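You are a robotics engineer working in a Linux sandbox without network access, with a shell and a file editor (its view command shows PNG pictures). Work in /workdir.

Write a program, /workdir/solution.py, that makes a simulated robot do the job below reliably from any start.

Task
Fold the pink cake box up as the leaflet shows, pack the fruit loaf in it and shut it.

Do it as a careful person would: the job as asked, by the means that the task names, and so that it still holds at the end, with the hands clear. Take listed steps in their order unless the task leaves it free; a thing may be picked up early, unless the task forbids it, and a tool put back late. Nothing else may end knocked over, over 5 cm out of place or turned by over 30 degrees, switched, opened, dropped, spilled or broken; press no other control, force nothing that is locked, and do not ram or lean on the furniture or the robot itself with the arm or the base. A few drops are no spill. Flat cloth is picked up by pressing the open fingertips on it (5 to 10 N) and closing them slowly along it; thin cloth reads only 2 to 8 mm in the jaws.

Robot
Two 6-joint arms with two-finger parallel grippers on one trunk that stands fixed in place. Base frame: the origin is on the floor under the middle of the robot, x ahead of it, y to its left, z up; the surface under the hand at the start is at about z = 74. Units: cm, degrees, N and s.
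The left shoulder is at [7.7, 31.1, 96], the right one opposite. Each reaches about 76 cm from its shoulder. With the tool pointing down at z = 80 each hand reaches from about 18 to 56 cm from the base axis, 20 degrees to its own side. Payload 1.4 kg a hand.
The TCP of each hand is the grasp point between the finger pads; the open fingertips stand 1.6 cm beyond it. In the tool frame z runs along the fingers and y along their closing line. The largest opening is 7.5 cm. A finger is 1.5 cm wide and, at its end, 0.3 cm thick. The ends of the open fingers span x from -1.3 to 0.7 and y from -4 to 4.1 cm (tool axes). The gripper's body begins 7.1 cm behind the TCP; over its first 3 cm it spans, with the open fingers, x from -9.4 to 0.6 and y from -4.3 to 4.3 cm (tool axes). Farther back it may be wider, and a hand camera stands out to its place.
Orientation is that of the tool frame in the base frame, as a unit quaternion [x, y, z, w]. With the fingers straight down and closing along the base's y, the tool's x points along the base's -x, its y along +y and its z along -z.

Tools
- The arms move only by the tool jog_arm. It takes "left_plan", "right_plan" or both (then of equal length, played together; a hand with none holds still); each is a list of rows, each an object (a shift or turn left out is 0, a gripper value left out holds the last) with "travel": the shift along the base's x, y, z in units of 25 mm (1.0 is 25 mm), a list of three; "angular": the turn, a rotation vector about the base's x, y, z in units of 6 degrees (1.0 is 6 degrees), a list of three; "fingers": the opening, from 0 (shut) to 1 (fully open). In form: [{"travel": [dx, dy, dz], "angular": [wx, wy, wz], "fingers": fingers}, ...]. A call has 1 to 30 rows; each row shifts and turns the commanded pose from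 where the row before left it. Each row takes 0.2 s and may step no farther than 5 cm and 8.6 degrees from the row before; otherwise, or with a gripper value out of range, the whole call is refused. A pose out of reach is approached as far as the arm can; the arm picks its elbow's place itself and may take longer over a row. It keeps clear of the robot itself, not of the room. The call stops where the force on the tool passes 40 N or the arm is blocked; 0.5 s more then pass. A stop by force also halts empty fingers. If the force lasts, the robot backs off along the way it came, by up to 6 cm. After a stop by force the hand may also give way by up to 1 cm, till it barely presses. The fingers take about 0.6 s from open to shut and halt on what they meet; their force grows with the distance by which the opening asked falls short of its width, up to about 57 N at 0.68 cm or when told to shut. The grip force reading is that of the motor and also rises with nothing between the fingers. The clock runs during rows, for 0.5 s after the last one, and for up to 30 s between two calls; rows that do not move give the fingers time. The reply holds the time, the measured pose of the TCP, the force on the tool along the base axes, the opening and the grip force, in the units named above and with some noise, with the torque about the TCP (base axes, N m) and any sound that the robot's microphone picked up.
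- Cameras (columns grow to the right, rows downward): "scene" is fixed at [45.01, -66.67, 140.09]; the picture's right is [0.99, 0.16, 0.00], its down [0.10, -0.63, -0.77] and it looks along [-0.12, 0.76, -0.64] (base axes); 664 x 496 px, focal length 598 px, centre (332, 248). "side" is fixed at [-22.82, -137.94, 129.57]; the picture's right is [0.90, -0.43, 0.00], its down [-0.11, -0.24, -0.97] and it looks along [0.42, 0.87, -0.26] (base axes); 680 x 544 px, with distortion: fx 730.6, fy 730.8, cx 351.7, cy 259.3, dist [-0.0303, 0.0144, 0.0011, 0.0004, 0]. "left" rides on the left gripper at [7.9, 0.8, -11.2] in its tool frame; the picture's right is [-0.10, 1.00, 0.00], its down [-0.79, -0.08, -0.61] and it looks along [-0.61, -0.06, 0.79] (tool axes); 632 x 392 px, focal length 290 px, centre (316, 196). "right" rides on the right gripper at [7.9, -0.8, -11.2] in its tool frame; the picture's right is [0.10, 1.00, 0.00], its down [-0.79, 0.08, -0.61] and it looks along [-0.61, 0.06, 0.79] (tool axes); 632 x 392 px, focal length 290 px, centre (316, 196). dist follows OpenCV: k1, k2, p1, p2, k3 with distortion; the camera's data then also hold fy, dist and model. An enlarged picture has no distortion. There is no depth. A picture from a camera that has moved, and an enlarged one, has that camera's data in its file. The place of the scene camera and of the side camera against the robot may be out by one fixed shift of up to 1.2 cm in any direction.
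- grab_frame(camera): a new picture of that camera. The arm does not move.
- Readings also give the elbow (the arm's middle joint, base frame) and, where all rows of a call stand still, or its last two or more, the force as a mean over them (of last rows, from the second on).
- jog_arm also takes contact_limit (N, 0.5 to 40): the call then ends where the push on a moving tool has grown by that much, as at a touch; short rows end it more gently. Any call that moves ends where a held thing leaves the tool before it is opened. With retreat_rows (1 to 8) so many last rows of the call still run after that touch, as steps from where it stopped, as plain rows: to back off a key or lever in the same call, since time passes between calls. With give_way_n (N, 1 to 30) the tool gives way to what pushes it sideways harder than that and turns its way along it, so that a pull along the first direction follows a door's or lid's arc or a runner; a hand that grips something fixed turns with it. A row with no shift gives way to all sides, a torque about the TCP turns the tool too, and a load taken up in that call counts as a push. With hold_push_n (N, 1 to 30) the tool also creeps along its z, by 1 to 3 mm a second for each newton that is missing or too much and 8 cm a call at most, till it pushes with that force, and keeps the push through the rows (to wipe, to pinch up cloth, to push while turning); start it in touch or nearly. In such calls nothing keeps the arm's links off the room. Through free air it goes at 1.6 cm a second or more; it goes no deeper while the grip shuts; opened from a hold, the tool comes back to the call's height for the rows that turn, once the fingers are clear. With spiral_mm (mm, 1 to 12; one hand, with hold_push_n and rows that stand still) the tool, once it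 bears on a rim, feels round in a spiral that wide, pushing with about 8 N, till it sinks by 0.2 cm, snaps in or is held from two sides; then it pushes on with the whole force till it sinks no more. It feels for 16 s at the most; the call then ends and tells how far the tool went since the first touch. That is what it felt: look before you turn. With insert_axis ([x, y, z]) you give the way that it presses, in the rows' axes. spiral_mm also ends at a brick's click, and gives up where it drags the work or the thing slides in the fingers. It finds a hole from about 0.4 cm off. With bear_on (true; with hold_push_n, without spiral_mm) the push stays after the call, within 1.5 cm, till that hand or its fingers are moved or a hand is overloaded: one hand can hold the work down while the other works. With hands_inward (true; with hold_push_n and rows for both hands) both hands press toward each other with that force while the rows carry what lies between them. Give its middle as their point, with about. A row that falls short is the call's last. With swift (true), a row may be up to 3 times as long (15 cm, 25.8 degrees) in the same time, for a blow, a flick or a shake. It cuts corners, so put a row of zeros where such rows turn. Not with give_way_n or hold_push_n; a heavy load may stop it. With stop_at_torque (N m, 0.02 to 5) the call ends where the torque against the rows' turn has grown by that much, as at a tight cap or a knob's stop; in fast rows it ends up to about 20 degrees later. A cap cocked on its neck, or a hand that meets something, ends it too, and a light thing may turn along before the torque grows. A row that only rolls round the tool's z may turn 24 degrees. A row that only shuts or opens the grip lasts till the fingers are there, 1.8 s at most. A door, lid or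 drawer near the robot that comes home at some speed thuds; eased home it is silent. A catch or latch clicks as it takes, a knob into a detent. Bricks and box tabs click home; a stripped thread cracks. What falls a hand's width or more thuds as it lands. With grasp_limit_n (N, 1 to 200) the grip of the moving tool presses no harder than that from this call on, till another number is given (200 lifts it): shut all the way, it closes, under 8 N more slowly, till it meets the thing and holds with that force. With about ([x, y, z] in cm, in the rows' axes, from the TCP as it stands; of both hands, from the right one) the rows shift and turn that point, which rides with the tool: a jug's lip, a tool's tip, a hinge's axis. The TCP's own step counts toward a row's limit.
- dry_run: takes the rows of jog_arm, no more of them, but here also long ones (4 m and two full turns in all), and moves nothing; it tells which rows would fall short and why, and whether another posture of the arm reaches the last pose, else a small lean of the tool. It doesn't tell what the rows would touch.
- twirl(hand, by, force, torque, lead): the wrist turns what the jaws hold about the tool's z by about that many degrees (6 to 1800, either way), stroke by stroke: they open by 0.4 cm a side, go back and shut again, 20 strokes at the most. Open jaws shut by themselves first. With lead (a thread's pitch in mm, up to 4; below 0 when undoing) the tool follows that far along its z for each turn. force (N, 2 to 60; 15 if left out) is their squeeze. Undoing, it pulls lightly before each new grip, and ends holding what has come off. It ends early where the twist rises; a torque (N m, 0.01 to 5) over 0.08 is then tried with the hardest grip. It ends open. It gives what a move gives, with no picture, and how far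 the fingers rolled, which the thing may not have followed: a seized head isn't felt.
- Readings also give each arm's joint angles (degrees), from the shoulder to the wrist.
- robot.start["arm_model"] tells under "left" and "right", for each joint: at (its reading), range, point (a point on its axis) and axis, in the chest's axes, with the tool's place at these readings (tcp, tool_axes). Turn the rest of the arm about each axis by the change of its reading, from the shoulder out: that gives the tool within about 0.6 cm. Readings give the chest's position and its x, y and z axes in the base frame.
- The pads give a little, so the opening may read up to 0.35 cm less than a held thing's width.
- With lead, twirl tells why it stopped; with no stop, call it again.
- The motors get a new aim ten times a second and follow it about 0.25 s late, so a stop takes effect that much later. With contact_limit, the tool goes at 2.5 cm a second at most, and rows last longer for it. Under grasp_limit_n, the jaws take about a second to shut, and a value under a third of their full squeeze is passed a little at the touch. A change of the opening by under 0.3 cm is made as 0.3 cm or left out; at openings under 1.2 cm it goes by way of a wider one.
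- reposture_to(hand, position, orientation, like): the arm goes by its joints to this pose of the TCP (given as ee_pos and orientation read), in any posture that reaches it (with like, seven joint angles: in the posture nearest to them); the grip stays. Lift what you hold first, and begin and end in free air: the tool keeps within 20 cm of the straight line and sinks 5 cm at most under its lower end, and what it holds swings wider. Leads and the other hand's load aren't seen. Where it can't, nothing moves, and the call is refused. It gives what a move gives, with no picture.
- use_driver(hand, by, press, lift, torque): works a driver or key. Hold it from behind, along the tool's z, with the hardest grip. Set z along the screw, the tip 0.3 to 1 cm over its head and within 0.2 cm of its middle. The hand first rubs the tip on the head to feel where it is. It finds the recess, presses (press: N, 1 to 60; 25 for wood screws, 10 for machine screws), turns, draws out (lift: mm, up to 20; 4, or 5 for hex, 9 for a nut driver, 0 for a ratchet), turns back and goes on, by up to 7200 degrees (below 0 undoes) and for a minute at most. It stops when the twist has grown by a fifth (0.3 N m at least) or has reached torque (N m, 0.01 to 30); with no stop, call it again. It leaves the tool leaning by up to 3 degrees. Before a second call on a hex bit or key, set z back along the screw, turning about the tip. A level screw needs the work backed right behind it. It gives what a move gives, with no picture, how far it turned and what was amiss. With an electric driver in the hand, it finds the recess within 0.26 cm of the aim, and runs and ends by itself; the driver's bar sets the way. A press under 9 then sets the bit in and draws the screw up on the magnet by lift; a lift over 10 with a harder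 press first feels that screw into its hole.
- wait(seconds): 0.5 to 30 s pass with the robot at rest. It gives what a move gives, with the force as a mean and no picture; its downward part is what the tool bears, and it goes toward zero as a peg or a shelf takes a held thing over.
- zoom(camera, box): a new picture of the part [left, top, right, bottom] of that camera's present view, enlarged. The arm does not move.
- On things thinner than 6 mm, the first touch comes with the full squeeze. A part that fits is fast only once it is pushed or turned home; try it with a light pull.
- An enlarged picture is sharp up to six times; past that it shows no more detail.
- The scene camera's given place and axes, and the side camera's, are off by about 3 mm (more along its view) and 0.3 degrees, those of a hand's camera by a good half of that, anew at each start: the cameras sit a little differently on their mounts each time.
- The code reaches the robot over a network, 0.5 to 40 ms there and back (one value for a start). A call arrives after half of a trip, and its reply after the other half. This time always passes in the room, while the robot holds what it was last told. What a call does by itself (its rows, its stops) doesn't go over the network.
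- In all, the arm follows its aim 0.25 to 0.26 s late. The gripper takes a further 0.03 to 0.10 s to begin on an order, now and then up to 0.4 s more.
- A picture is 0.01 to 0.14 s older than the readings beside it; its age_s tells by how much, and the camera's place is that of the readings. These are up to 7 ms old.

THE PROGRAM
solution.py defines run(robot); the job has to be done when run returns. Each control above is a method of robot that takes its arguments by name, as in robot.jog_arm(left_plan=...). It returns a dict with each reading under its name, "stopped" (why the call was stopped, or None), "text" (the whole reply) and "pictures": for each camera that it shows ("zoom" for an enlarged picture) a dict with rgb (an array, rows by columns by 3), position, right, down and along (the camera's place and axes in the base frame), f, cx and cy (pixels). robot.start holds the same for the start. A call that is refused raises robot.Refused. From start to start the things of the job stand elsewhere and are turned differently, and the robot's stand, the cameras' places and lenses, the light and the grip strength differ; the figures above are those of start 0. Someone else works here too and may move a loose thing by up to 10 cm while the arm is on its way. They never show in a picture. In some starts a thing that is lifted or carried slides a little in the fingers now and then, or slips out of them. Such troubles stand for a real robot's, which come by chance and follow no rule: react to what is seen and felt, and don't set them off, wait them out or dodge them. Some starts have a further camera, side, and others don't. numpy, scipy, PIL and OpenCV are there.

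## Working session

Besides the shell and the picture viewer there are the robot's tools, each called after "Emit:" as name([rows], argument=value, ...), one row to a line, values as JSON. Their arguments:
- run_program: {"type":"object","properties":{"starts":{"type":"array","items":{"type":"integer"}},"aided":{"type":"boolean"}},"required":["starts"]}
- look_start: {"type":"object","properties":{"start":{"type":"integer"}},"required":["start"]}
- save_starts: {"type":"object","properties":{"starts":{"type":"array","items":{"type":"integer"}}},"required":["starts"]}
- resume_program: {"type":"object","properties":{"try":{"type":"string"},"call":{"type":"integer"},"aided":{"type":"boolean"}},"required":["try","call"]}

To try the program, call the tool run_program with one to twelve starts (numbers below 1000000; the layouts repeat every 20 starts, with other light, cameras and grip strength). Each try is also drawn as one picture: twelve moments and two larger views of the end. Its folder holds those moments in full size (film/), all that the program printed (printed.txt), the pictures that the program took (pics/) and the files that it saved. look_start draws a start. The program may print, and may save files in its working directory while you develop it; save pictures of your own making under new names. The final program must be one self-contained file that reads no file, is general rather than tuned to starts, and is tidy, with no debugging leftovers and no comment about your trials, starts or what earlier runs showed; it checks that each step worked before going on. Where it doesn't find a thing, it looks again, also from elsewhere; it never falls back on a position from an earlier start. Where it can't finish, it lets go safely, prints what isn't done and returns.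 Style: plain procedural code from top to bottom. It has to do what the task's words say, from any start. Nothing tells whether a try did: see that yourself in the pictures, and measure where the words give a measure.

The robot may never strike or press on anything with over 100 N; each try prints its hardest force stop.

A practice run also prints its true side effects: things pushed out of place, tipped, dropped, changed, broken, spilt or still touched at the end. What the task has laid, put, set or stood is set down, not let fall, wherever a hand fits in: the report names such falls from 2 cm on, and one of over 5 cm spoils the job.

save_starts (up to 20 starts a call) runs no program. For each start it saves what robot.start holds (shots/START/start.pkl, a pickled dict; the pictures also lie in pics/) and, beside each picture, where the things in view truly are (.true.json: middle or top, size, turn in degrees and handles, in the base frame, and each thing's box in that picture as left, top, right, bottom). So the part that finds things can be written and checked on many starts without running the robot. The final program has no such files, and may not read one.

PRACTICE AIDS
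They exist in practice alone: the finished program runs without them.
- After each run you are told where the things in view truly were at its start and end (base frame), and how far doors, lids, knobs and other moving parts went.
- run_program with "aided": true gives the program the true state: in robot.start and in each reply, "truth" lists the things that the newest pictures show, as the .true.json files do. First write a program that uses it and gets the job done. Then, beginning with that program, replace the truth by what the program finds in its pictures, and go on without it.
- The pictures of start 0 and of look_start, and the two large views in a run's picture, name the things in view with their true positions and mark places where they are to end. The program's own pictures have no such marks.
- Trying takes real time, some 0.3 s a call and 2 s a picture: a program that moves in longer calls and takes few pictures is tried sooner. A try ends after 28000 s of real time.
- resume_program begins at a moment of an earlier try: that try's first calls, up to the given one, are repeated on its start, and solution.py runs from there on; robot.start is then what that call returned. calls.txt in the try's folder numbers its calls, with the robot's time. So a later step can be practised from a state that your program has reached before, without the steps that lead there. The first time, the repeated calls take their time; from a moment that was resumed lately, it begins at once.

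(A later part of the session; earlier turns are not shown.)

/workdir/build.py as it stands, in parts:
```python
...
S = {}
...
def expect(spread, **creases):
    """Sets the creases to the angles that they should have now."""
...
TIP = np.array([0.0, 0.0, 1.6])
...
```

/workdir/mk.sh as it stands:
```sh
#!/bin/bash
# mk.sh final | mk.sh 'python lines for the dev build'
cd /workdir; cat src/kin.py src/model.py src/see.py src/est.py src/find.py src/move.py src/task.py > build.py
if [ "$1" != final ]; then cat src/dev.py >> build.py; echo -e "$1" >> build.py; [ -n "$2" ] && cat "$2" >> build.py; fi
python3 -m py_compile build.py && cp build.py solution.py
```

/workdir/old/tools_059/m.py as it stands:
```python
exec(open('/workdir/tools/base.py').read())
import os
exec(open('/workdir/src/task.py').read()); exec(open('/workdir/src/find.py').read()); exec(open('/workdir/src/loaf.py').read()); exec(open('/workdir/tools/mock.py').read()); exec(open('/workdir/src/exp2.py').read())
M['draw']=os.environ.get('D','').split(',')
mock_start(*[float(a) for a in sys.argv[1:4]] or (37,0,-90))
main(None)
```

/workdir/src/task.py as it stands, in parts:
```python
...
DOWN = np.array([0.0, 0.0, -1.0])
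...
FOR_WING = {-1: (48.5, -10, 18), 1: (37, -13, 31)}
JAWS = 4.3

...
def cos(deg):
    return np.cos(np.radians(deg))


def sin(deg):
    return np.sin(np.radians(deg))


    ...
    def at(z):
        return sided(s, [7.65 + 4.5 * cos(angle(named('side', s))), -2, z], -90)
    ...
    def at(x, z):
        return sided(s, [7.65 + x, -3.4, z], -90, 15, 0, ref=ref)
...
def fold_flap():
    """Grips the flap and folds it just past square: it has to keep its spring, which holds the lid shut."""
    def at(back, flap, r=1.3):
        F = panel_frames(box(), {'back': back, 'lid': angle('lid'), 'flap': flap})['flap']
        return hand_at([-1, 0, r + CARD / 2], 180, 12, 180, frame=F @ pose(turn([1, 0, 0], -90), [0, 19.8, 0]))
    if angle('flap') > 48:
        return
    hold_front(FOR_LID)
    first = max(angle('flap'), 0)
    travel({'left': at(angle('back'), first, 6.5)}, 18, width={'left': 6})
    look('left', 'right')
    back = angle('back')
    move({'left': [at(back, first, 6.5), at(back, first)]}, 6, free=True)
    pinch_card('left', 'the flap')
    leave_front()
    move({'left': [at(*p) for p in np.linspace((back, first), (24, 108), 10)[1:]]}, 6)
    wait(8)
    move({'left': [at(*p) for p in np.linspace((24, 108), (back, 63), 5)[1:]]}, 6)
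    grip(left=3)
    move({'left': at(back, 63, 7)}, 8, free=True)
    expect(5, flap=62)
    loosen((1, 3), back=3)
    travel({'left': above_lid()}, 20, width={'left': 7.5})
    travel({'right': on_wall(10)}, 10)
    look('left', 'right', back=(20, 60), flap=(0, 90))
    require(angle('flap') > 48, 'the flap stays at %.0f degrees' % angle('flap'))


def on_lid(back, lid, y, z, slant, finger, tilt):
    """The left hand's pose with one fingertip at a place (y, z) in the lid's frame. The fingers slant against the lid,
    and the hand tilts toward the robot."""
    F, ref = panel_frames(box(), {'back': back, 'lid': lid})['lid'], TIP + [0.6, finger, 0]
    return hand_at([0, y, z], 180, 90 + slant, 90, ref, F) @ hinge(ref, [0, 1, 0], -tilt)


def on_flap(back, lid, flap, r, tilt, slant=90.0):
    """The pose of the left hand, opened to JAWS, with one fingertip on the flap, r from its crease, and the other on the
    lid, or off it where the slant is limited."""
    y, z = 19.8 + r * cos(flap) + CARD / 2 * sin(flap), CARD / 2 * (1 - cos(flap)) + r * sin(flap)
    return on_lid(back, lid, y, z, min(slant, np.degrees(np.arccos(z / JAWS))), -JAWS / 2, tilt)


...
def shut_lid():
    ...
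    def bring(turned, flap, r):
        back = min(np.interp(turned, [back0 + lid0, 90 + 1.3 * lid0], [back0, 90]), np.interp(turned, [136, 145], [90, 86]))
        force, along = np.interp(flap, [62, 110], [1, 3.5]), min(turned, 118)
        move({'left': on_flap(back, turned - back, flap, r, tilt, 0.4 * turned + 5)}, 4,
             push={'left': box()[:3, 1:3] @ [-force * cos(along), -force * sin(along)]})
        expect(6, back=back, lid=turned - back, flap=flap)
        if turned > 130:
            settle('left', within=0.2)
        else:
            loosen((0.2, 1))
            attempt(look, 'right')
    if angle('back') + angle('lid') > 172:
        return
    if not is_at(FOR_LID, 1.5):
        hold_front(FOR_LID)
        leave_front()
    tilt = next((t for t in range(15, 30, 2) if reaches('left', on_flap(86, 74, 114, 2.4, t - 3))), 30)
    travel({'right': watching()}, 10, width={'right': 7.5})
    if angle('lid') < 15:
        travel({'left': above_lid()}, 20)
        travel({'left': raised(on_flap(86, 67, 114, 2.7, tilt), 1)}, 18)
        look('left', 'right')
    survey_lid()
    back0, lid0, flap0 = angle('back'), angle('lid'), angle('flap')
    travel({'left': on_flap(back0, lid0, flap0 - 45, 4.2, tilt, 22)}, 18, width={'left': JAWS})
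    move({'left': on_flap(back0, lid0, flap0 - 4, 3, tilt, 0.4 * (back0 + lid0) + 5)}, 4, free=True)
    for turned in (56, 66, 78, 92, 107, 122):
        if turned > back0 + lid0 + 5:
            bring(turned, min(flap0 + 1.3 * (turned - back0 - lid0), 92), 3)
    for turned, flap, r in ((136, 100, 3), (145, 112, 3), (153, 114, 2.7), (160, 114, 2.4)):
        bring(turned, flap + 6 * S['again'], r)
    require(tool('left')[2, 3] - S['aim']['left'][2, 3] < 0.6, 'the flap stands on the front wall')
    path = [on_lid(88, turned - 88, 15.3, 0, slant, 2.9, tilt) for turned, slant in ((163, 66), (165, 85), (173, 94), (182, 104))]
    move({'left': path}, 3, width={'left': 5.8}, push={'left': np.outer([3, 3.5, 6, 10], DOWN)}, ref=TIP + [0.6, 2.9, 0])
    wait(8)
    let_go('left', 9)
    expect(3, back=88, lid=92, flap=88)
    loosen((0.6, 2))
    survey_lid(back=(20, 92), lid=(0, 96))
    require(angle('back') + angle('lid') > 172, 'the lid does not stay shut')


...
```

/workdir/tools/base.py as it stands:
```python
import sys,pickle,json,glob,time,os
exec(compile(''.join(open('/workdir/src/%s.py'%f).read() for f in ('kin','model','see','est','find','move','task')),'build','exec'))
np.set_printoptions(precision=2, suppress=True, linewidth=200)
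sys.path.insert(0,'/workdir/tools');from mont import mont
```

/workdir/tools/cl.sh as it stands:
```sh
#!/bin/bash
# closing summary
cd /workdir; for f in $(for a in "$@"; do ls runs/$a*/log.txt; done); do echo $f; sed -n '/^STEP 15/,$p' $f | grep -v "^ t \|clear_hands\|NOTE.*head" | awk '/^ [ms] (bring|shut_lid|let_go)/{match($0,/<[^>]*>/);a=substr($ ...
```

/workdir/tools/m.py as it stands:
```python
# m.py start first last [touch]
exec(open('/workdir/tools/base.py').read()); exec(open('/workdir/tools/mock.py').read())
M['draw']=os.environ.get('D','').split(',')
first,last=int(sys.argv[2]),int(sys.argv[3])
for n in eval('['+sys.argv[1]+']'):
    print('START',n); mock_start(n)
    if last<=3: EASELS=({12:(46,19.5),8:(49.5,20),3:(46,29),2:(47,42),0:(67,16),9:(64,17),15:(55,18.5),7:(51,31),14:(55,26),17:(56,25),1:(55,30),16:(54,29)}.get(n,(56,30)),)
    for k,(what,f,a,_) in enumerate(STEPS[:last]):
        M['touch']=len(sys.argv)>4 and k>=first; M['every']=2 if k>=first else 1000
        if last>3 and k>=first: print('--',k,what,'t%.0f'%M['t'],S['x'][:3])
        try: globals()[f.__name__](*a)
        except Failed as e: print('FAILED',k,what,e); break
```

```bash
cd /workdir && cat > tools/ab.py <<'E'
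# finger A gap and B radius during closing
import re,sys,glob,numpy as np
for d in sorted(sum((glob.glob('/workdir/runs/%s*/log.txt'%a) for a in sys.argv[1:]),[])):
    print(d.split('/')[-2]); e0=None
    for l in open(d):
        m=re.match(r' (\w) (bring|shut_lid)\S* #\d+ <(\S+) (\S+) (\S+)> e \[(.*?)\].*l tip \[(.*?)\] off \[(.*?)\]',l)
        if not m: continue
        b,li,f=map(float,m.group(3,4,5)); e,t,o=(np.array(m[k].split(),float) for k in (6,7,8))
        e0=e if e0 is None else e0
        if b+li<125: continue
        R=np.radians; H=np.array([5.15+5.31*np.cos(R(b)),0.14+5.31*np.sin(R(b))]); u=np.array([np.cos(R(b+li)),np.sin(R(b+li))])
        edge=H+9.34*u+4.5*np.array([np.cos(R(b+li+f)),np.sin(R(b+li+f))])
        p=t[1:]-[e[1]-e0[1],0.16]-H
        print('  %s L %3.0f <%2.0f %2.0f %3.0f> slide %4.1f off %4.1f %4.1f  mid along %.2f below %.2f  edge in %.1f up %.1f'%(m[1],b+li,b,li,f,e[1]-e0[1],o[1],o[2],p@u-9.34,p@[-u[1],u[0]],edge[0]+4.16,edge[1]-5.6))
E
python3 tools/ab.py 086 087 088
```

```text
086_start11
  m L 135 <90 45 102> slide  0.1 off  0.2  0.0  mid along -1.95 below 1.46  edge in 0.3 up 2.7
  s L 136 <90 46 102> slide  0.1 off  0.1 -0.1  mid along -1.92 below 1.62  edge in 0.2 up 2.5
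  m L 148 <84 64 102> slide  0.1 off -0.1  0.1  mid along -2.10 below 1.08  edge in 0.4 up 0.5
  s L 148 <84 64 102> slide  0.1 off -0.1  0.1  mid along -2.10 below 1.08  edge in 0.4 up 0.5
  m L 154 <85 69 100> slide  0.1 off -0.2  0.3  mid along -2.15 below 1.05  edge in 0.1 up -0.4
  s L 160 <86 74  97> slide  0.6 off  0.2 -0.3  mid along -2.28 below 0.86  edge in -0.1 up -1.4
  m L 167 <86 81  95> slide  0.7 off  0.1 -0.4  mid along -1.99 below 0.77  edge in -0.0 up -2.5
  s L 166 <86 80  96> slide  0.9 off  0.2 -0.2  mid along -1.86 below 0.73  edge in -0.0 up -2.4
  m L 184 <90 94  87> slide  0.8 off  0.9 -0.3  mid along -2.01 below -0.70  edge in 0.1 up -5.3
087_start0
  m L 134 <90 44 105> slide -0.0 off  0.4  0.0  mid along -2.21 below 1.36  edge in 0.5 up 2.7
  s L 137 <89 48 105> slide -0.0 off  0.1 -0.2  mid along -1.99 below 1.39  edge in 0.5 up 2.2
  m L 145 <83 62 109> slide -0.0 off  0.2  0.1  mid along -2.44 below 1.26  edge in 1.1 up 0.8
  s L 146 <83 63 109> slide -0.0 off  0.1  0.0  mid along -2.39 below 1.28  edge in 1.0 up 0.7
  m L 150 <84 66 108> slide -0.0 off  0.1  0.4  mid along -2.48 below 1.28  edge in 0.8 up 0.1
  s L 154 <85 69 109> slide -0.0 off  0.0 -0.0  mid along -2.53 below 1.08  edge in 0.8 up -0.5
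  m L 165 <86 79 102> slide  0.4 off  0.1 -0.2  mid along -2.29 below 0.75  edge in 0.4 up -2.2
  s L 165 <86 79  97> slide  0.6 off  0.0 -0.1  mid along -2.07 below 0.70  edge in 0.0 up -2.2
  m L 184 <90 94  86> slide  0.6 off  0.9 -0.4  mid along -2.24 below -0.69  edge in -0.0 up -5.3
088_start14
  m L 136 <90 46  97> slide  0.1 off  0.0  0.2  mid along -1.67 below 1.31  edge in -0.1 up 2.7
  s L 136 <90 46  97> slide  0.1 off  0.0  0.2  mid along -1.67 below 1.31  edge in -0.1 up 2.7
  m L 146 <83 63  98> slide  0.1 off -0.2  0.4  mid along -1.89 below 1.25  edge in 0.2 up 1.0
  s L 150 <84 66  99> slide  0.4 off  0.1 -0.0  mid along -2.11 below 1.03  edge in 0.2 up 0.3
  m L 155 <85 70  96> slide  0.4 off -0.1  0.2  mid along -2.00 below 0.99  edge in -0.2 up -0.5
  s L 157 <85 72  97> slide  0.4 off -0.1 -0.1  mid along -2.08 below 1.01  edge in -0.1 up -0.8
  m L 165 <86 79  96> slide  0.7 off  0.1 -0.2  mid along -2.01 below 0.82  edge in -0.0 up -2.2
  s L 165 <86 79  96> slide  0.9 off  0.1 -0.1  mid along -1.78 below 0.78  edge in -0.0 up -2.2
  m L 184 <90 94  87> slide  0.7 off  1.2 -0.3  mid along -2.46 below -0.77  edge in 0.1 up -5.3
```

```bash
cd /workdir && python3 - <<'E'
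t=open('src/task.py').read()
t=t.replace("JAWS = 4.3","JAWS = 5.0")
t=t.replace("(24, 108), 10)","(24, 117), 10)").replace("np.linspace((24, 108), (back, 63), 5)","np.linspace((24, 117), (back, 69), 5)").replace("at(back, 63, 7)","at(back, 69, 7)").replace("expect(5, flap=62)","expect(5, flap=68)")
t=t.replace("np.interp(flap, [62, 110], [1, 3.5])","np.interp(flap, [68, 118], [0.8, 3])")
t=t.replace("min(flap0 + 1.3 * (turned - back0 - lid0), 92), 3)","min(flap0 + 1.3 * (turned - back0 - lid0), 98), 3.6)")
t=t.replace("((136, 100, 3), (145, 112, 3), (153, 114, 2.7), (160, 114, 2.4))","((136, 106, 3.6), (145, 118, 3.6), (152, 118, 3.3), (158, 116, 2.8))")
t=t.replace("on_flap(back0, lid0, flap0 - 4, 3, tilt","on_flap(back0, lid0, flap0 - 4, 3.6, tilt").replace("flap0 - 45, 4.2, tilt, 22","flap0 - 45, 4.8, tilt, 22")
t=t.replace("on_flap(86, 74, 114, 2.4, t - 3)","on_flap(86, 66, 118, 3.3, t - 3)").replace("on_flap(86, 67, 114, 2.7, tilt)","on_flap(86, 66, 118, 3.3, tilt)")
open('src/task.py','w').write(t)
E
python3 tools/m.py 17 13 16 | tail -8 | cut -c1-200; ./mk.sh "DEV.update(resume=(78,81),fine=True)"; grep "^STEP 13" runs/078*/log.txt runs/081_*/log.txt
```

```text
 fold_side:1073        t93 easel 1.1 lwrist;  
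 slide_held:970        t271 easel 2.2 box;  
-- 13 fold the flap in t416 [ 37. -13.  31.]
 fold_flap:1319        t451 limit 4.2 lj4;  
-- 14 pack the loaf t454 [33.  -2.3 -3. ]
-- 15 shut the lid t476 [33.  -2.3 -3. ]
 shut_lid:1367         t490 limit 8.3 lj4;  
 survey_lid:1243       t495 limit 3.1 lj4;  
runs/078_start0/log.txt:STEP 13 fold the flap in #312 t561
runs/078_start3/log.txt:STEP 13 fold the flap in #297 t555
runs/078_start7/log.txt:STEP 13 fold the flap in #279 t513
runs/078_start8/log.txt:STEP 13 fold the flap in #402 t712
runs/081_start10/log.txt:STEP 13 fold the flap in #337 t601
runs/081_start11/log.txt:STEP 13 fold the flap in #323 t577
runs/081_start13/log.txt:STEP 13 fold the flap in #349 t631
runs/081_start14/log.txt:STEP 13 fold the flap in #396 t687
runs/081_start15/log.txt:STEP 13 fold the flap in #357 t648
runs/081_start9/log.txt:STEP 13 fold the flap in #482 t810
```

```bash
cd /workdir && for t in 15 18; do sed -i -E "s/(hand_at\(\[-1, 0, r \+ CARD \/ 2\], 180, )[0-9]+/\1$t/" src/task.py; echo tilt $t; python3 tools/m.py 17 13 14 t | tail -9 | cut -c1-200; done
```

```text
tilt 15
 slide_held:970        t423  | rf+1/back -0.2, rf+1/lid -0.2
 fold_flap:1306        t427  | rf-1/front -0.4, rf-1/top -0.4, rf+1/inner -0.4, rf-1/fearL -0.2
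 fold_flap:1309        t429  | rf-1/front -0.4, rf-1/top -0.4, rf+1/inner -0.4, rf-1/fearL -0.2
 leave_front:1015      t431  | lf+1/flap -0.5
 fold_flap:1312        t436 ped 2.3 l; | lu-1/lid -0.2, lu+1/flap -0.2, lu+1/wingR 0.3
 fold_flap:1314        t446 ped 2.3 l; | 
 fold_flap:1316        t447  | 
 fold_flap:1319        t451 limit 7.2 lj4; | 
 fold_flap:1320        t454  | 
tilt 18
 slide_held:970        t423  | rf+1/back -0.2, rf+1/lid -0.2
 fold_flap:1306        t427  | rf-1/front -0.4, rf-1/top -0.4, rf+1/inner -0.4, rf-1/fearL -0.2
 fold_flap:1309        t429  | rf-1/front -0.4, rf-1/top -0.4, rf+1/inner -0.4, rf-1/fearL -0.2
 leave_front:1015      t431  | lf+1/flap -0.5
 fold_flap:1312        t436 ped 1.7 l; | lu-1/lid -0.4, lu+1/flap -0.2
 fold_flap:1314        t446 ped 1.7 l; | 
 fold_flap:1316        t447  | 
 fold_flap:1319        t451  | 
 fold_flap:1320        t454  | 
```

```bash
cd /workdir && sed -i -E "s/(hand_at\(\[-1, 0, r \+ CARD \/ 2\], 180, )[0-9]+/\112/" src/task.py; grep -n "r + CARD / 2\], 180" src/task.py; ./mk.sh "DEV.update(resume=(78,81),fine=True)"
```

```text
469:        return hand_at([-1, 0, r + CARD / 2], 180, 12, 180, frame=F @ pose(turn([1, 0, 0], -90), [0, 19.8, 0]))
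```

Emit:
resume_program(try="081_start14", call=396, aided=true)

```text
start 14: the program ran to its end; ended at 847 s after 110 calls; force stops 0; side effects: none; picture: runs/089_start14/film.png
truly, at the start (base frame, cm): pink cake box middle [36.1, 15.7, 74.1], turned -2.0 degrees; fruit loaf middle [31.9, -8.1, 75.5], turned 22.0 degrees; pink cake box inside top [36.1, 15.9, 74.3], turned -2.0 degrees; pink cake box inner wall middle [35.6, 2.0, 74.1], turned to 0.0 degrees (shut 90.0, open 0.0); pink cake box back wall middle [36.4, 23.6, 74.1], turned to -0.0 degrees (shut 90.0, open 0.0); pink cake box left back ear middle [26.1, 23.9, 74.1], turned to 0.0 degrees (shut 90.0, open 0.0); pink cake box left front ear middle [25.5, 8.4, 74.1], turned to -0.0 degrees (shut 90.0, open 0.0); pink cake box wall top middle [35.7, 4.9, 74.1], turned to -0.0 degrees (shut 90.0, open 0.0); pink cake box lid middle [36.7, 30.8, 74.1], turned to -0.0 degrees (shut 90.0, open 0.0); pink cake box left lid wing middle [27.7, 31.4, 74.1], turned to 0.0 degrees (shut 90.0, open 0.0); pink cake box left side middle [25.8, 16.1, 74.1], turned to -0.0 degrees (shut 90.0, open 0.0); pink cake box front wall middle [35.8, 7.9, 74.1], turned to -0.0 degrees (shut 90.0, open 0.0); pink cake box right back ear middle [46.7, 23.1, 74.1], turned to 0.0 degrees (shut 90.0, open 0.0); pink cake box lid flap middle [36.9, 37.7, 74.1], turned to -0.0 degrees (shut 90.0, open 0.0); pink cake box right lid wing middle [45.7, 30.7, 74.1], turned to 0.0 degrees (shut 90.0, open 0.0); pink cake box right side middle [46.4, 15.3, 74.1], turned to -0.0 degrees (shut 90.0, open 0.0)
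truly, at the end (base frame, cm): pink cake box middle [32.7, -1.9, 74.1], turned -3.0 degrees; pink cake box wall top middle [32.5, -6.7, 79.5], turned to 88.6 degrees (shut 90.0, open 0.0); pink cake box front wall middle [32.5, -7.1, 76.8], turned to 89.5 degrees (shut 90.0, open 0.0); pink cake box inner wall middle [32.5, -6.4, 76.8], turned to 90.6 degrees (shut 90.0, open 0.0); pink cake box lid flap middle [32.5, -5.9, 77.1], turned to 86.8 degrees (shut 90.0, open 0.0); pink cake box left side middle [25.1, -1.5, 76.8], turned to 89.7 degrees (shut 90.0, open 0.0); pink cake box lid middle [32.8, -1.2, 79.4], turned to 93.0 degrees (shut 90.0, open 0.0); pink cake box left lid wing middle [25.6, -1.1, 77.6], turned to 92.2 degrees (shut 90.0, open 0.0); pink cake box right side middle [40.4, -2.2, 76.8], turned to 89.7 degrees (shut 90.0, open 0.0); pink cake box right lid wing middle [39.9, -1.7, 77.6], turned to 92.1 degrees (shut 90.0, open 0.0); pink cake box left back ear middle [28.2, 3.2, 76.8], turned to 89.5 degrees (shut 90.0, open 0.0); pink cake box back wall middle [33.0, 3.4, 76.8], turned to 87.7 degrees (shut 90.0, open 0.0); pink cake box right back ear middle [37.7, 2.7, 76.8], turned to 89.5 degrees (shut 90.0, open 0.0)
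truly, parts that move: pink cake box inner wall turns from 90 (shut) to 0 (open) degrees: 0 at the start, 0 to 109 on the way, 90.6 at the end; pink cake box back wall turns from 90 (shut) to 0 (open) degrees: -0 at the start, -0.9 to 90.5 on the way, 87.7 at the end; pink cake box left back ear turns from 90 (shut) to 0 (open) degrees: 0 at the start, -28.7 to 153.4 on the way, 89.5 at the end; pink cake box left front ear turns from 90 (shut) to 0 (open) degrees: -0 at the start, -28.8 to 145.4 on the way, 89.6 at the end; pink cake box wall top turns from 90 (shut) to 0 (open) degrees: -0 at the start, -0 to 97.3 on the way, 88.6 at the end; pink cake box lid turns from 90 (shut) to 0 (open) degrees: -0 at the start, -0.7 to 93.6 on the way, 93 at the end; pink cake box left lid wing turns from 90 (shut) to 0 (open) degrees: 0 at the start, 0 to 155.3 on the way, 92.2 at the end; pink cake box left side turns from 90 (shut) to 0 (open) degrees: -0 at the start, -0 to 147.1 on the way, 89.7 at the end
```

Emit:
resume_program(try="078_start0", call=312, aided=true)

```text
start 0: the program ran to its end; ended at 716 s after 110 calls; force stops 0; side effects: none; picture: runs/090_start0/film.png
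truly, at the start (base frame, cm): pink cake box middle [44.7, 6.9, 74.1], turned -161.0 degrees; fruit loaf middle [41.9, -23.2, 75.5], turned -143.0 degrees; pink cake box inside top [44.7, 6.8, 74.3], turned -161.0 degrees; pink cake box right lid wing middle [41.2, -10.5, 74.1], turned to 0.0 degrees (shut 90.0, open 0.0); pink cake box right back ear middle [37.5, -3.8, 74.1], turned to 0.0 degrees (shut 90.0, open 0.0); pink cake box lid flap middle [51.8, -13.8, 74.1], turned to -0.0 degrees (shut 90.0, open 0.0); pink cake box lid middle [49.6, -7.4, 74.1], turned to -0.0 degrees (shut 90.0, open 0.0); pink cake box right side middle [34.9, 3.6, 74.1], turned to -0.0 degrees (shut 90.0, open 0.0); pink cake box back wall middle [47.2, -0.5, 74.1], turned to -0.0 degrees (shut 90.0, open 0.0); pink cake box inner wall middle [40.2, 19.9, 74.1], turned to 0.0 degrees (shut 90.0, open 0.0); pink cake box left lid wing middle [58.2, -4.7, 74.1], turned to 0.0 degrees (shut 90.0, open 0.0); pink cake box right front ear middle [32.4, 10.9, 74.1], turned to -0.0 degrees (shut 90.0, open 0.0); pink cake box wall top middle [41.2, 17.1, 74.1], turned to -0.0 degrees (shut 90.0, open 0.0); cake box leaflet middle [71.5, 38.3, 87.3], turned -76.0 degrees; pink cake box left back ear middle [56.9, 2.9, 74.1], turned to 0.0 degrees (shut 90.0, open 0.0); pink cake box front wall middle [42.1, 14.3, 74.1], turned to -0.0 degrees (shut 90.0, open 0.0)
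truly, at the end (base frame, cm): pink cake box middle [33.4, -3.0, 74.1], turned -3.0 degrees; fruit loaf middle [33.3, -3.0, 75.8], turned 176.0 degrees; pink cake box front wall middle [33.1, -8.2, 76.8], turned to 89.5 degrees (shut 90.0, open 0.0); pink cake box wall top middle [33.1, -7.9, 79.4], turned to 90.9 degrees (shut 90.0, open 0.0); pink cake box inner wall middle [33.1, -7.5, 76.8], turned to 88.4 degrees (shut 90.0, open 0.0); pink cake box lid flap middle [33.2, -7.1, 77.6], turned to 88.9 degrees (shut 90.0, open 0.0); pink cake box left side middle [25.7, -2.6, 76.8], turned to 89.8 degrees (shut 90.0, open 0.0); pink cake box left lid wing middle [26.3, -2.2, 77.8], turned to 92.5 degrees (shut 90.0, open 0.0); pink cake box lid middle [33.4, -2.3, 79.6], turned to 90.7 degrees (shut 90.0, open 0.0); pink cake box right lid wing middle [40.5, -3.0, 77.8], turned to 92.4 degrees (shut 90.0, open 0.0); pink cake box right side middle [41.0, -3.5, 76.8], turned to 89.7 degrees (shut 90.0, open 0.0); pink cake box left back ear middle [29.0, 2.1, 76.8], turned to 89.5 degrees (shut 90.0, open 0.0); pink cake box back wall middle [33.7, 2.2, 76.8], turned to 87.5 degrees (shut 90.0, open 0.0); pink cake box right back ear middle [38.4, 1.5, 76.8], turned to 89.5 degrees (shut 90.0, open 0.0)
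truly, parts that move: pink cake box right lid wing turns from 90 (shut) to 0 (open) degrees: 0 at the start, 0 to 157.2 on the way, 92.4 at the end; pink cake box right back ear turns from 90 (shut) to 0 (open) degrees: 0 at the start, -19.3 to 142.1 on the way, 89.5 at the end; pink cake box lid flap turns from 90 (shut) to 0 (open) degrees: -0 at the start, -18.7 to 128.4 on the way, 88.9 at the end; pink cake box lid turns from 90 (shut) to 0 (open) degrees: -0 at the start, -2 to 93.6 on the way, 90.7 at the end; pink cake box right side turns from 90 (shut) to 0 (open) degrees: -0 at the start, -0 to 143.2 on the way, 89.7 at the end; pink cake box back wall turns from 90 (shut) to 0 (open) degrees: -0 at the start, -0.3 to 90.5 on the way, 87.5 at the end; pink cake box inner wall turns from 90 (shut) to 0 (open) degrees: 0 at the start, 0 to 107.3 on the way, 88.4 at the end; pink cake box left lid wing turns from 90 (shut) to 0 (open) degrees: 0 at the start, 0 to 155.9 on the way, 92.5 at the end
```

```bash
cd /workdir && python3 tools/ab.py 089 090; grep -h "fold_flap\|TROUB\|END" runs/089*/log.txt runs/090*/log.txt | cut -c1-120
```

```text
089_start14
  m L 130 <90 40 113> slide  0.0 off  0.5  0.2  mid along -2.95 below 1.88  edge in 1.3 up 3.0
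  s L 135 <90 45 111> slide  0.0 off  0.1 -0.2  mid along -2.81 below 1.88  edge in 0.9 up 2.3
  m L 145 <87 58 122> slide  0.0 off  0.3 -0.1  mid along -3.75 below 1.48  edge in 1.7 up 0.7
  s L 145 <86 59 122> slide  0.0 off  0.1 -0.1  mid along -3.53 below 1.50  edge in 1.8 up 0.7
  m L 148 <84 64 122> slide  0.0 off  0.6  0.2  mid along -3.76 below 1.46  edge in 1.9 up 0.3
  s L 150 <87 63 123> slide  0.0 off  0.1  0.0  mid along -3.58 below 1.48  edge in 1.7 up 0.0
  m L 151 <84 67 123> slide  0.0 off  0.8  0.3  mid along -3.75 below 1.48  edge in 2.0 up -0.1
  s L 158 <86 72 122> slide  0.0 off  0.3 -0.0  mid along -3.44 below 1.20  edge in 1.8 up -1.1
  m L 184 <90 94  87> slide -0.2 off  0.8 -0.2  mid along -2.93 below -0.84  edge in 0.1 up -5.3
090_start0
  m L 130 <90 40 116> slide -0.0 off  0.6  0.0  mid along -3.17 below 1.92  edge in 1.5 up 2.9
  s L 130 <90 40 116> slide -0.0 off  0.4  0.1  mid along -3.04 below 2.08  edge in 1.5 up 2.9
  m L 136 <89 47 128> slide -0.0 off  0.6  0.1  mid along -4.34 below 1.78  edge in 2.2 up 1.9
  s L 137 <90 47 128> slide -0.0 off  0.4 -0.0  mid along -4.23 below 1.91  edge in 2.1 up 1.7
  m L 140 <90 50 128> slide -0.0 off  0.6  0.3  mid along -4.41 below 1.80  edge in 2.0 up 1.4
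  s L 142 <90 52 128> slide -0.0 off  0.3  0.1  mid along -4.23 below 1.97  edge in 1.9 up 1.1
  m L 145 <86 59 128> slide -0.0 off  1.0  0.3  mid along -4.21 below 1.76  edge in 2.3 up 0.7
  s L 152 <90 62 127> slide -0.0 off  0.1  0.1  mid along -3.80 below 1.60  edge in 1.8 up -0.2
  m L 165 <90 75 101> slide -0.6 off  0.6  0.7  mid along -2.99 below 0.47  edge in -0.0 up -2.2
 t fold_flap:1306 #404 <37 1 -6> e [-0.59 0.52 0.06] tilt 0
LOOK 2 fold_flap:1307 #406 agree 64/64 81/81 err [ 0.5 -0.5 -0.1]  cpu 0.2
 m fold_flap:1309 #407 <37 1 -6> e [-0.42 0.52 0.06] tilt 0 | l tip [-1.1 17.7 9.7] off [-0.1 -0. -0.2] F [-0. 2. 2.] w 
 m fold_flap:1312 #412 <39 4 116> e [-0.23 0.73 1.56] tilt 17 tilt 17 | l tip [-1. 17. 7.1] off [0. -0.4 0. ] F [-3. 4. 
 w fold_flap:1313 #413 <39 4 116> e [-0.23 0.73 1.56] tilt 17 tilt 17
 m fold_flap:1314 #414 <39 0 70> e [-0.23 0.63 0.26] tilt 2 | l tip [-0.8 16.4 10.3] off [0.2 0. 0. ] F [2. -3. -1.] w 0
 g fold_flap:1315 #416 <39 0 68> e [-0.23 0.63 0.06] tilt 0 | l tip [-0.9 16.4 10.3] off [0.1 0. -0. ] F [-2. 0. -0.] w 
 m fold_flap:1316 #417 <39 0 68> e [-0.23 0.63 0.06] tilt 0 | l tip [-0.9 14.7 15.7] off [0.1 0. -0.1] F [0. 0. -3.] w 3
 t fold_flap:1319 #419 <39 0 68> e [-0.23 0.63 0.06] tilt 0
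 t fold_flap:1320 #421 <39 0 68> e [-0.23 0.63 0.06] tilt 0
LOOK 4 fold_flap:1321 #423 agree 169/175 108/114 err [ 0.3 -0.5  0.3]  cpu 1.5
END back 88 bearL 90 bearR 90 fearL 90 fearR 90 flap 87 front 90 inner 91 lid 93 sideL 90 sideR 90 top 89 wingL 92 wingR
 t fold_flap:1306 #322 <39 0 -8> e [-0.1 -0.24 0.06] tilt 0
LOOK 2 fold_flap:1307 #324 agree 70/70 79/83 err [ 0.1  0.3 -0.2]  cpu 0.2
 m fold_flap:1309 #325 <39 0 -8> e [-0.07 -0.28 0.06] tilt 0 | l tip [-1. 17.4 10.2] off [-0. -0. -0.1] F [1. 2. 3.] w 5
 m fold_flap:1312 #330 <40 4 118> e [-0. 0.33 1.76] tilt 19 tilt 19 | l tip [-1. 17.1 7. ] off [-0. -0.2 -0.1] F [-3. 4.
 w fold_flap:1313 #331 <40 3 117> e [-0.02 0.53 1.66] tilt 17 tilt 17
 m fold_flap:1314 #332 <40 1 73> e [-0.18 -0.18 0.26] tilt 3 | l tip [-1. 16. 10.5] off [-0. -0. -0.2] F [3. -4. 0.] w 0
 g fold_flap:1315 #334 <40 1 69> e [-0.18 -0.18 0.06] tilt 0 | l tip [-1.1 16. 10.5] off [-0.1 -0. -0.2] F [-1. 1. 0.] w
 m fold_flap:1316 #335 <40 1 69> e [-0.18 -0.18 0.06] tilt 0 | l tip [-1.1 14.1 15.7] off [-0.1 -0.1 -0.4] F [-1. 0. -2.
 t fold_flap:1319 #337 <40 1 69> e [-0.18 -0.18 0.06] tilt 0
 t fold_flap:1320 #339 <40 1 69> e [-0.18 -0.18 0.06] tilt 0
LOOK 4 fold_flap:1321 #341 agree 193/198 105/108 err [-0.   0.1 -0. ]  cpu 1.4
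END back 88 bearL 90 bearR 90 fearL 90 fearR 90 flap 89 front 90 inner 88 lid 91 sideL 90 sideR 90 top 91 wingL 92 wingR
```

```bash
cd /workdir && python3 - <<'E'
t=open('src/task.py').read()
t=t.replace("(24, 117), 10)","(24, 113), 10)").replace("np.linspace((24, 117), (back, 69), 5)","np.linspace((24, 113), (back, 66), 5)").replace("at(back, 69, 7)","at(back, 66, 7)").replace("expect(5, flap=68)","expect(5, flap=65)")
t=t.replace("np.interp(flap, [68, 118], [0.8, 3])","np.interp(flap, [65, 112], [0.8, 3])")
t=t.replace("(turned - back0 - lid0), 98), 3.6)","(turned - back0 - lid0), 95), 3.6)")
t=t.replace("((136, 106, 3.6), (145, 118, 3.6), (152, 118, 3.3), (158, 116, 2.8))","((136, 101, 3.6), (145, 110, 3.6), (152, 111, 3.3), (159, 111, 2.8))")
t=t.replace("on_flap(86, 66, 118, 3.3,","on_flap(86, 66, 111, 3.3,")
t=t.replace("on_lid(88, turned - 88, 15.3, 0, slant, 2.9, tilt) for turned, slant in ((163, 66), (165, 85), (173, 94), (182, 104))","on_lid(88, turned - 88, 14.7, 0, slant, 3.5, tilt) for turned, slant in ((163, 70), (165, 86), (173, 95), (182, 104))")
t=t.replace("width={'left': 5.8}, push={'left': np.outer([3, 3.5, 6, 10], DOWN)}, ref=TIP + [0.6, 2.9, 0])","width={'left': 7}, push={'left': np.outer([3, 3.5, 6, 10], DOWN)}, ref=TIP + [0.6, 3.5, 0])")
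open('src/task.py','w').write(t)
E
python3 tools/m.py 17 15 16 | tail -4 | cut -c1-200; ./mk.sh "DEV.update(resume=(78,81),fine=True)"
```

```text
 fold_flap:1319        t451 limit 7.5 lj4;  
-- 15 shut the lid t476 [33.  -2.3 -3. ]
 shut_lid:1367         t490 limit 3.8 lj4;  
 survey_lid:1243       t495 limit 7.2 lj4;  
```

Emit:
resume_program(try="081_start14", call=396, aided=true)

```text
start 14: the program ran to its end; ended at 845 s after 109 calls; force stops 0; side effects: none; picture: runs/091_start14/film.png
truly, at the start (base frame, cm): pink cake box middle [36.1, 15.7, 74.1], turned -2.0 degrees; fruit loaf middle [31.9, -8.1, 75.5], turned 22.0 degrees; pink cake box inside top [36.1, 15.9, 74.3], turned -2.0 degrees; pink cake box inner wall middle [35.6, 2.0, 74.1], turned to 0.0 degrees (shut 90.0, open 0.0); pink cake box back wall middle [36.4, 23.6, 74.1], turned to -0.0 degrees (shut 90.0, open 0.0); pink cake box left back ear middle [26.1, 23.9, 74.1], turned to 0.0 degrees (shut 90.0, open 0.0); pink cake box left front ear middle [25.5, 8.4, 74.1], turned to -0.0 degrees (shut 90.0, open 0.0); pink cake box wall top middle [35.7, 4.9, 74.1], turned to -0.0 degrees (shut 90.0, open 0.0); pink cake box lid middle [36.7, 30.8, 74.1], turned to -0.0 degrees (shut 90.0, open 0.0); pink cake box left lid wing middle [27.7, 31.4, 74.1], turned to 0.0 degrees (shut 90.0, open 0.0); pink cake box left side middle [25.8, 16.1, 74.1], turned to -0.0 degrees (shut 90.0, open 0.0); pink cake box front wall middle [35.8, 7.9, 74.1], turned to -0.0 degrees (shut 90.0, open 0.0); pink cake box right back ear middle [46.7, 23.1, 74.1], turned to 0.0 degrees (shut 90.0, open 0.0); pink cake box lid flap middle [36.9, 37.7, 74.1], turned to -0.0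 degrees (shut 90.0, open 0.0); pink cake box right lid wing middle [45.7, 30.7, 74.1], turned to 0.0 degrees (shut 90.0, open 0.0); pink cake box right side middle [46.4, 15.3, 74.1], turned to -0.0 degrees (shut 90.0, open 0.0)
truly, at the end (base frame, cm): pink cake box middle [32.5, -1.9, 74.1], turned -3.0 degrees; pink cake box wall top middle [32.2, -6.7, 79.5], turned to 89.0 degrees (shut 90.0, open 0.0); pink cake box front wall middle [32.2, -7.1, 76.8], turned to 89.5 degrees (shut 90.0, open 0.0); pink cake box inner wall middle [32.2, -6.4, 76.8], turned to 90.2 degrees (shut 90.0, open 0.0); pink cake box lid flap middle [32.3, -5.9, 77.1], turned to 86.3 degrees (shut 90.0, open 0.0); pink cake box left side middle [24.8, -1.4, 76.8], turned to 89.7 degrees (shut 90.0, open 0.0); pink cake box left lid wing middle [25.4, -1.0, 77.6], turned to 91.2 degrees (shut 90.0, open 0.0); pink cake box lid middle [32.5, -1.2, 79.4], turned to 93.4 degrees (shut 90.0, open 0.0); pink cake box right side middle [40.1, -2.3, 76.8], turned to 89.7 degrees (shut 90.0, open 0.0); pink cake box right lid wing middle [39.7, -1.8, 77.6], turned to 91.7 degrees (shut 90.0, open 0.0); pink cake box left back ear middle [28.1, 3.2, 76.8], turned to 89.5 degrees (shut 90.0, open 0.0); pink cake box back wall middle [32.8, 3.4, 76.8], turned to 87.7 degrees (shut 90.0, open 0.0); pink cake box right back ear middle [37.5, 2.7, 76.8], turned to 89.5 degrees (shut 90.0, open 0.0)
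truly, parts that move: pink cake box inner wall turns from 90 (shut) to 0 (open) degrees: 0 at the start, 0 to 90.8 on the way, 90.2 at the end; pink cake box back wall turns from 90 (shut) to 0 (open) degrees: -0 at the start, -0 to 90.5 on the way, 87.7 at the end; pink cake box left back ear turns from 90 (shut) to 0 (open) degrees: 0 at the start, 0 to 90.1 on the way, 89.5 at the end; pink cake box left front ear turns from 90 (shut) to 0 (open) degrees: -0 at the start, -0 to 89.6 on the way, 89.6 at the end; pink cake box wall top turns from 90 (shut) to 0 (open) degrees: -0 at the start, -0 to 89.8 on the way, 89 at the end; pink cake box lid turns from 90 (shut) to 0 (open) degrees: -0 at the start, -0 to 93.6 on the way, 93.4 at the end; pink cake box left lid wing turns from 90 (shut) to 0 (open) degrees: 0 at the start, 0 to 92.2 on the way, 91.2 at the end; pink cake box left side turns from 90 (shut) to 0 (open) degrees: -0 at the start, -0 to 89.7 on the way, 89.7 at the end
```

Emit:
resume_program(try="078_start0", call=312, aided=true)

```text
start 0: the program ran to its end; ended at 712 s after 107 calls; force stops 0; side effects: none; picture: runs/092_start0/film.png
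truly, at the start (base frame, cm): pink cake box middle [44.7, 6.9, 74.1], turned -161.0 degrees; fruit loaf middle [41.9, -23.2, 75.5], turned -143.0 degrees; pink cake box inside top [44.7, 6.8, 74.3], turned -161.0 degrees; pink cake box right lid wing middle [41.2, -10.5, 74.1], turned to 0.0 degrees (shut 90.0, open 0.0); pink cake box right back ear middle [37.5, -3.8, 74.1], turned to 0.0 degrees (shut 90.0, open 0.0); pink cake box lid flap middle [51.8, -13.8, 74.1], turned to -0.0 degrees (shut 90.0, open 0.0); pink cake box lid middle [49.6, -7.4, 74.1], turned to -0.0 degrees (shut 90.0, open 0.0); pink cake box right side middle [34.9, 3.6, 74.1], turned to -0.0 degrees (shut 90.0, open 0.0); pink cake box back wall middle [47.2, -0.5, 74.1], turned to -0.0 degrees (shut 90.0, open 0.0); pink cake box inner wall middle [40.2, 19.9, 74.1], turned to 0.0 degrees (shut 90.0, open 0.0); pink cake box left lid wing middle [58.2, -4.7, 74.1], turned to 0.0 degrees (shut 90.0, open 0.0); pink cake box right front ear middle [32.4, 10.9, 74.1], turned to -0.0 degrees (shut 90.0, open 0.0); pink cake box wall top middle [41.2, 17.1, 74.1], turned to -0.0 degrees (shut 90.0, open 0.0); cake box leaflet middle [71.5, 38.3, 87.3], turned -76.0 degrees; pink cake box left back ear middle [56.9, 2.9, 74.1], turned to 0.0 degrees (shut 90.0, open 0.0); pink cake box front wall middle [42.1, 14.3, 74.1], turned to -0.0 degrees (shut 90.0, open 0.0)
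truly, at the end (base frame, cm): pink cake box middle [33.5, -2.7, 74.1], turned -3.0 degrees; fruit loaf middle [33.2, -2.7, 75.8], turned 176.0 degrees; pink cake box wall top middle [33.3, -7.6, 79.4], turned to 90.9 degrees (shut 90.0, open 0.0); pink cake box front wall middle [33.3, -7.9, 76.8], turned to 89.5 degrees (shut 90.0, open 0.0); pink cake box inner wall middle [33.3, -7.2, 76.8], turned to 88.4 degrees (shut 90.0, open 0.0); pink cake box lid flap middle [33.3, -6.7, 77.1], turned to 86.6 degrees (shut 90.0, open 0.0); pink cake box left side middle [25.9, -2.3, 76.8], turned to 89.7 degrees (shut 90.0, open 0.0); pink cake box left lid wing middle [26.4, -1.9, 77.6], turned to 91.8 degrees (shut 90.0, open 0.0); pink cake box lid middle [33.6, -2.0, 79.4], turned to 93.2 degrees (shut 90.0, open 0.0); pink cake box right side middle [41.2, -3.1, 76.8], turned to 89.7 degrees (shut 90.0, open 0.0); pink cake box right lid wing middle [40.7, -2.6, 77.6], turned to 92.3 degrees (shut 90.0, open 0.0); pink cake box left back ear middle [29.1, 2.3, 76.8], turned to 89.5 degrees (shut 90.0, open 0.0); pink cake box back wall middle [33.8, 2.5, 76.8], turned to 87.7 degrees (shut 90.0, open 0.0); pink cake box right back ear middle [38.5, 1.9, 76.8], turned to 89.5 degrees (shut 90.0, open 0.0)
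truly, parts that move: pink cake box right lid wing turns from 90 (shut) to 0 (open) degrees: 0 at the start, 0 to 92.4 on the way, 92.3 at the end; pink cake box right back ear turns from 90 (shut) to 0 (open) degrees: 0 at the start, 0 to 90 on the way, 89.5 at the end; pink cake box lid flap turns from 90 (shut) to 0 (open) degrees: -0 at the start, -7.7 to 119.5 on the way, 86.6 at the end; pink cake box lid turns from 90 (shut) to 0 (open) degrees: -0 at the start, -0 to 93.6 on the way, 93.2 at the end; pink cake box right side turns from 90 (shut) to 0 (open) degrees: -0 at the start, -0 to 89.7 on the way, 89.7 at the end; pink cake box back wall turns from 90 (shut) to 0 (open) degrees: -0 at the start, -0 to 90.5 on the way, 87.7 at the end; pink cake box inner wall turns from 90 (shut) to 0 (open) degrees: 0 at the start, 0 to 88.4 on the way, 88.4 at the end; pink cake box left lid wing turns from 90 (shut) to 0 (open) degrees: 0 at the start, 0 to 92.5 on the way, 91.8 at the end
```

```bash
cd /workdir && ls runs | tail -3; python3 tools/ab.py 091 092; grep -h "TROUB\|END" runs/091*/log.txt runs/092*/log.txt | cut -c1-120
```

```text
090_start0
091_start14
092_start0
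091_start14
  m L 133 <90 43 107> slide  0.1 off  0.4  0.1  mid along -2.46 below 1.82  edge in 0.7 up 2.8
  s L 134 <90 44 107> slide  0.1 off  0.2  0.1  mid along -2.29 below 1.84  edge in 0.6 up 2.6
  m L 144 <85 59 115> slide  0.1 off  0.4  0.0  mid along -3.08 below 1.57  edge in 1.4 up 0.9
  s L 146 <84 62 113> slide  0.1 off  0.2 -0.1  mid along -2.76 below 1.64  edge in 1.3 up 0.6
  m L 149 <84 65 113> slide  0.1 off  0.4  0.3  mid along -3.06 below 1.54  edge in 1.2 up 0.2
  s L 155 <85 70 111> slide  0.1 off  0.0 -0.0  mid along -2.74 below 1.19  edge in 1.0 up -0.7
  m L 155 <85 70 110> slide  0.1 off  0.1  0.4  mid along -2.74 below 1.41  edge in 0.9 up -0.7
  s L 159 <86 73 109> slide  0.1 off -0.0  0.1  mid along -2.72 below 1.15  edge in 0.8 up -1.3
  m L 184 <90 94  87> slide -0.1 off  0.5 -0.2  mid along -2.57 below -0.96  edge in 0.1 up -5.3
092_start0
  m L 132 <90 42 112> slide -0.0 off  0.6 -0.2  mid along -2.85 below 1.84  edge in 1.1 up 2.7
  s L 133 <90 43 112> slide -0.1 off  0.3 -0.1  mid along -2.68 below 1.87  edge in 1.0 up 2.6
  m L 141 <89 52 120> slide -0.1 off  0.3  0.0  mid along -3.48 below 1.67  edge in 1.4 up 1.3
  s L 142 <89 53 119> slide -0.1 off  0.1  0.0  mid along -3.37 below 1.63  edge in 1.3 up 1.2
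  m L 147 <83 64 119> slide -0.1 off  0.7  0.1  mid along -3.43 below 1.66  edge in 1.8 up 0.4
  s L 151 <84 67 117> slide -0.1 off  0.3  0.0  mid along -3.11 below 1.49  edge in 1.5 up -0.1
  m L 155 <85 70 116> slide -0.1 off  0.2  0.2  mid along -3.19 below 1.42  edge in 1.4 up -0.7
  s L 160 <86 74 114> slide -0.1 off -0.0  0.0  mid along -3.06 below 1.11  edge in 1.2 up -1.5
  m L 184 <90 94  87> slide -0.4 off  0.4 -0.3  mid along -2.87 below -0.84  edge in 0.1 up -5.3
END back 88 bearL 90 bearR 90 fearL 90 fearR 90 flap 86 front 90 inner 90 lid 93 sideL 90 sideR 90 top 89 wingL 91 wingR
END back 88 bearL 90 bearR 90 fearL 90 fearR 90 flap 87 front 90 inner 88 lid 93 sideL 90 sideR 90 top 91 wingL 92 wingR
```

```bash
cd /workdir; cat > /tmp/x.py <<'E'
_on_flap=on_flap
def on_flap(back,lid,flap,*a):
    return _on_flap(back,lid,flap-(0 if S['again'] or back+lid<130 else 24),*a)
E
./mk.sh "DEV.update(resume=(91,92),fine=True)" /tmp/x.py; grep "^STEP 15" runs/09[12]*/log.txt; grep -n "def checkpoint" -A2 src/dev.py
```

```text
runs/091_start14/log.txt:STEP 15 shut the lid #455 t776
runs/092_start0/log.txt:STEP 15 shut the lid #366 t642
96:def checkpoint(name):
97-    pickle.dump((state(),S['robot'].n,S['robot'].start,{k:DEV[k] for k in ('truth','last')}),open('cp_%s.pkl'%name,'wb'))
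98-def restore(robot,path):
```

Emit:
resume_program(try="092_start0", call=366, aided=true)

```text
start 0: the program ran to its end; ended at 1123 s after 315 calls; force stops 0; side effects: none; picture: runs/093_start0/film.png
truly, at the start (base frame, cm): pink cake box middle [44.7, 6.9, 74.1], turned -161.0 degrees; fruit loaf middle [41.9, -23.2, 75.5], turned -143.0 degrees; pink cake box inside top [44.7, 6.8, 74.3], turned -161.0 degrees; pink cake box right lid wing middle [41.2, -10.5, 74.1], turned to 0.0 degrees (shut 90.0, open 0.0); pink cake box right back ear middle [37.5, -3.8, 74.1], turned to 0.0 degrees (shut 90.0, open 0.0); pink cake box lid flap middle [51.8, -13.8, 74.1], turned to -0.0 degrees (shut 90.0, open 0.0); pink cake box lid middle [49.6, -7.4, 74.1], turned to -0.0 degrees (shut 90.0, open 0.0); pink cake box right side middle [34.9, 3.6, 74.1], turned to -0.0 degrees (shut 90.0, open 0.0); pink cake box back wall middle [47.2, -0.5, 74.1], turned to -0.0 degrees (shut 90.0, open 0.0); pink cake box inner wall middle [40.2, 19.9, 74.1], turned to 0.0 degrees (shut 90.0, open 0.0); pink cake box left lid wing middle [58.2, -4.7, 74.1], turned to 0.0 degrees (shut 90.0, open 0.0); pink cake box right front ear middle [32.4, 10.9, 74.1], turned to -0.0 degrees (shut 90.0, open 0.0); pink cake box wall top middle [41.2, 17.1, 74.1], turned to -0.0 degrees (shut 90.0, open 0.0); cake box leaflet middle [71.5, 38.3, 87.3], turned -76.0 degrees; pink cake box left back ear middle [56.9, 2.9, 74.1], turned to 0.0 degrees (shut 90.0, open 0.0); pink cake box front wall middle [42.1, 14.3, 74.1], turned to -0.0 degrees (shut 90.0, open 0.0)
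truly, at the end (base frame, cm): pink cake box middle [33.0, -9.9, 74.1], turned -3.0 degrees; fruit loaf middle [32.8, -7.8, 75.8], turned 177.0 degrees; pink cake box wall top middle [32.8, -14.8, 79.5], turned to 87.2 degrees (shut 90.0, open 0.0); pink cake box lid flap middle [33.5, -1.7, 87.8], turned to 58.1 degrees (shut 90.0, open 0.0); pink cake box front wall middle [32.8, -15.1, 76.8], turned to 89.5 degrees (shut 90.0, open 0.0); pink cake box inner wall middle [32.8, -14.4, 76.9], turned to 92.0 degrees (shut 90.0, open 0.0); pink cake box left lid wing middle [26.3, -1.6, 82.2], turned to 91.2 degrees (shut 90.0, open 0.0); pink cake box lid middle [33.6, -0.2, 81.9], turned to 51.1 degrees (shut 90.0, open 0.0); pink cake box left side middle [25.4, -9.5, 76.8], turned to 89.6 degrees (shut 90.0, open 0.0); pink cake box right side middle [40.7, -10.4, 76.8], turned to 89.0 degrees (shut 90.0, open 0.0); pink cake box right lid wing middle [40.6, -2.4, 82.2], turned to 91.0 degrees (shut 90.0, open 0.0); pink cake box left back ear middle [28.6, -4.8, 76.8], turned to 89.0 degrees (shut 90.0, open 0.0); pink cake box back wall middle [33.5, -2.6, 75.7], turned to 35.6 degrees (shut 90.0, open 0.0); pink cake box right back ear middle [38.1, -5.1, 76.8], turned to 84.6 degrees (shut 90.0, open 0.0)
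truly, parts that move: pink cake box right lid wing turns from 90 (shut) to 0 (open) degrees: 0 at the start, 0 to 92.4 on the way, 91 at the end; pink cake box right back ear turns from 90 (shut) to 0 (open) degrees: 0 at the start, 0 to 96.6 on the way, 84.6 at the end; pink cake box lid flap turns from 90 (shut) to 0 (open) degrees: -0 at the start, -7.7 to 113.6 on the way, 58.1 at the end; pink cake box lid turns from 90 (shut) to 0 (open) degrees: -0 at the start, -0 to 86.6 on the way, 51.1 at the end; pink cake box right side turns from 90 (shut) to 0 (open) degrees: -0 at the start, -0 to 89.5 on the way, 89 at the end; pink cake box back wall turns from 90 (shut) to 0 (open) degrees: -0 at the start, -0 to 90.5 on the way, 35.6 at the end; pink cake box inner wall turns from 90 (shut) to 0 (open) degrees: 0 at the start, 0 to 92.2 on the way, 92 at the end; pink cake box left lid wing turns from 90 (shut) to 0 (open) degrees: 0 at the start, 0 to 92.5 on the way, 91.2 at the end
```

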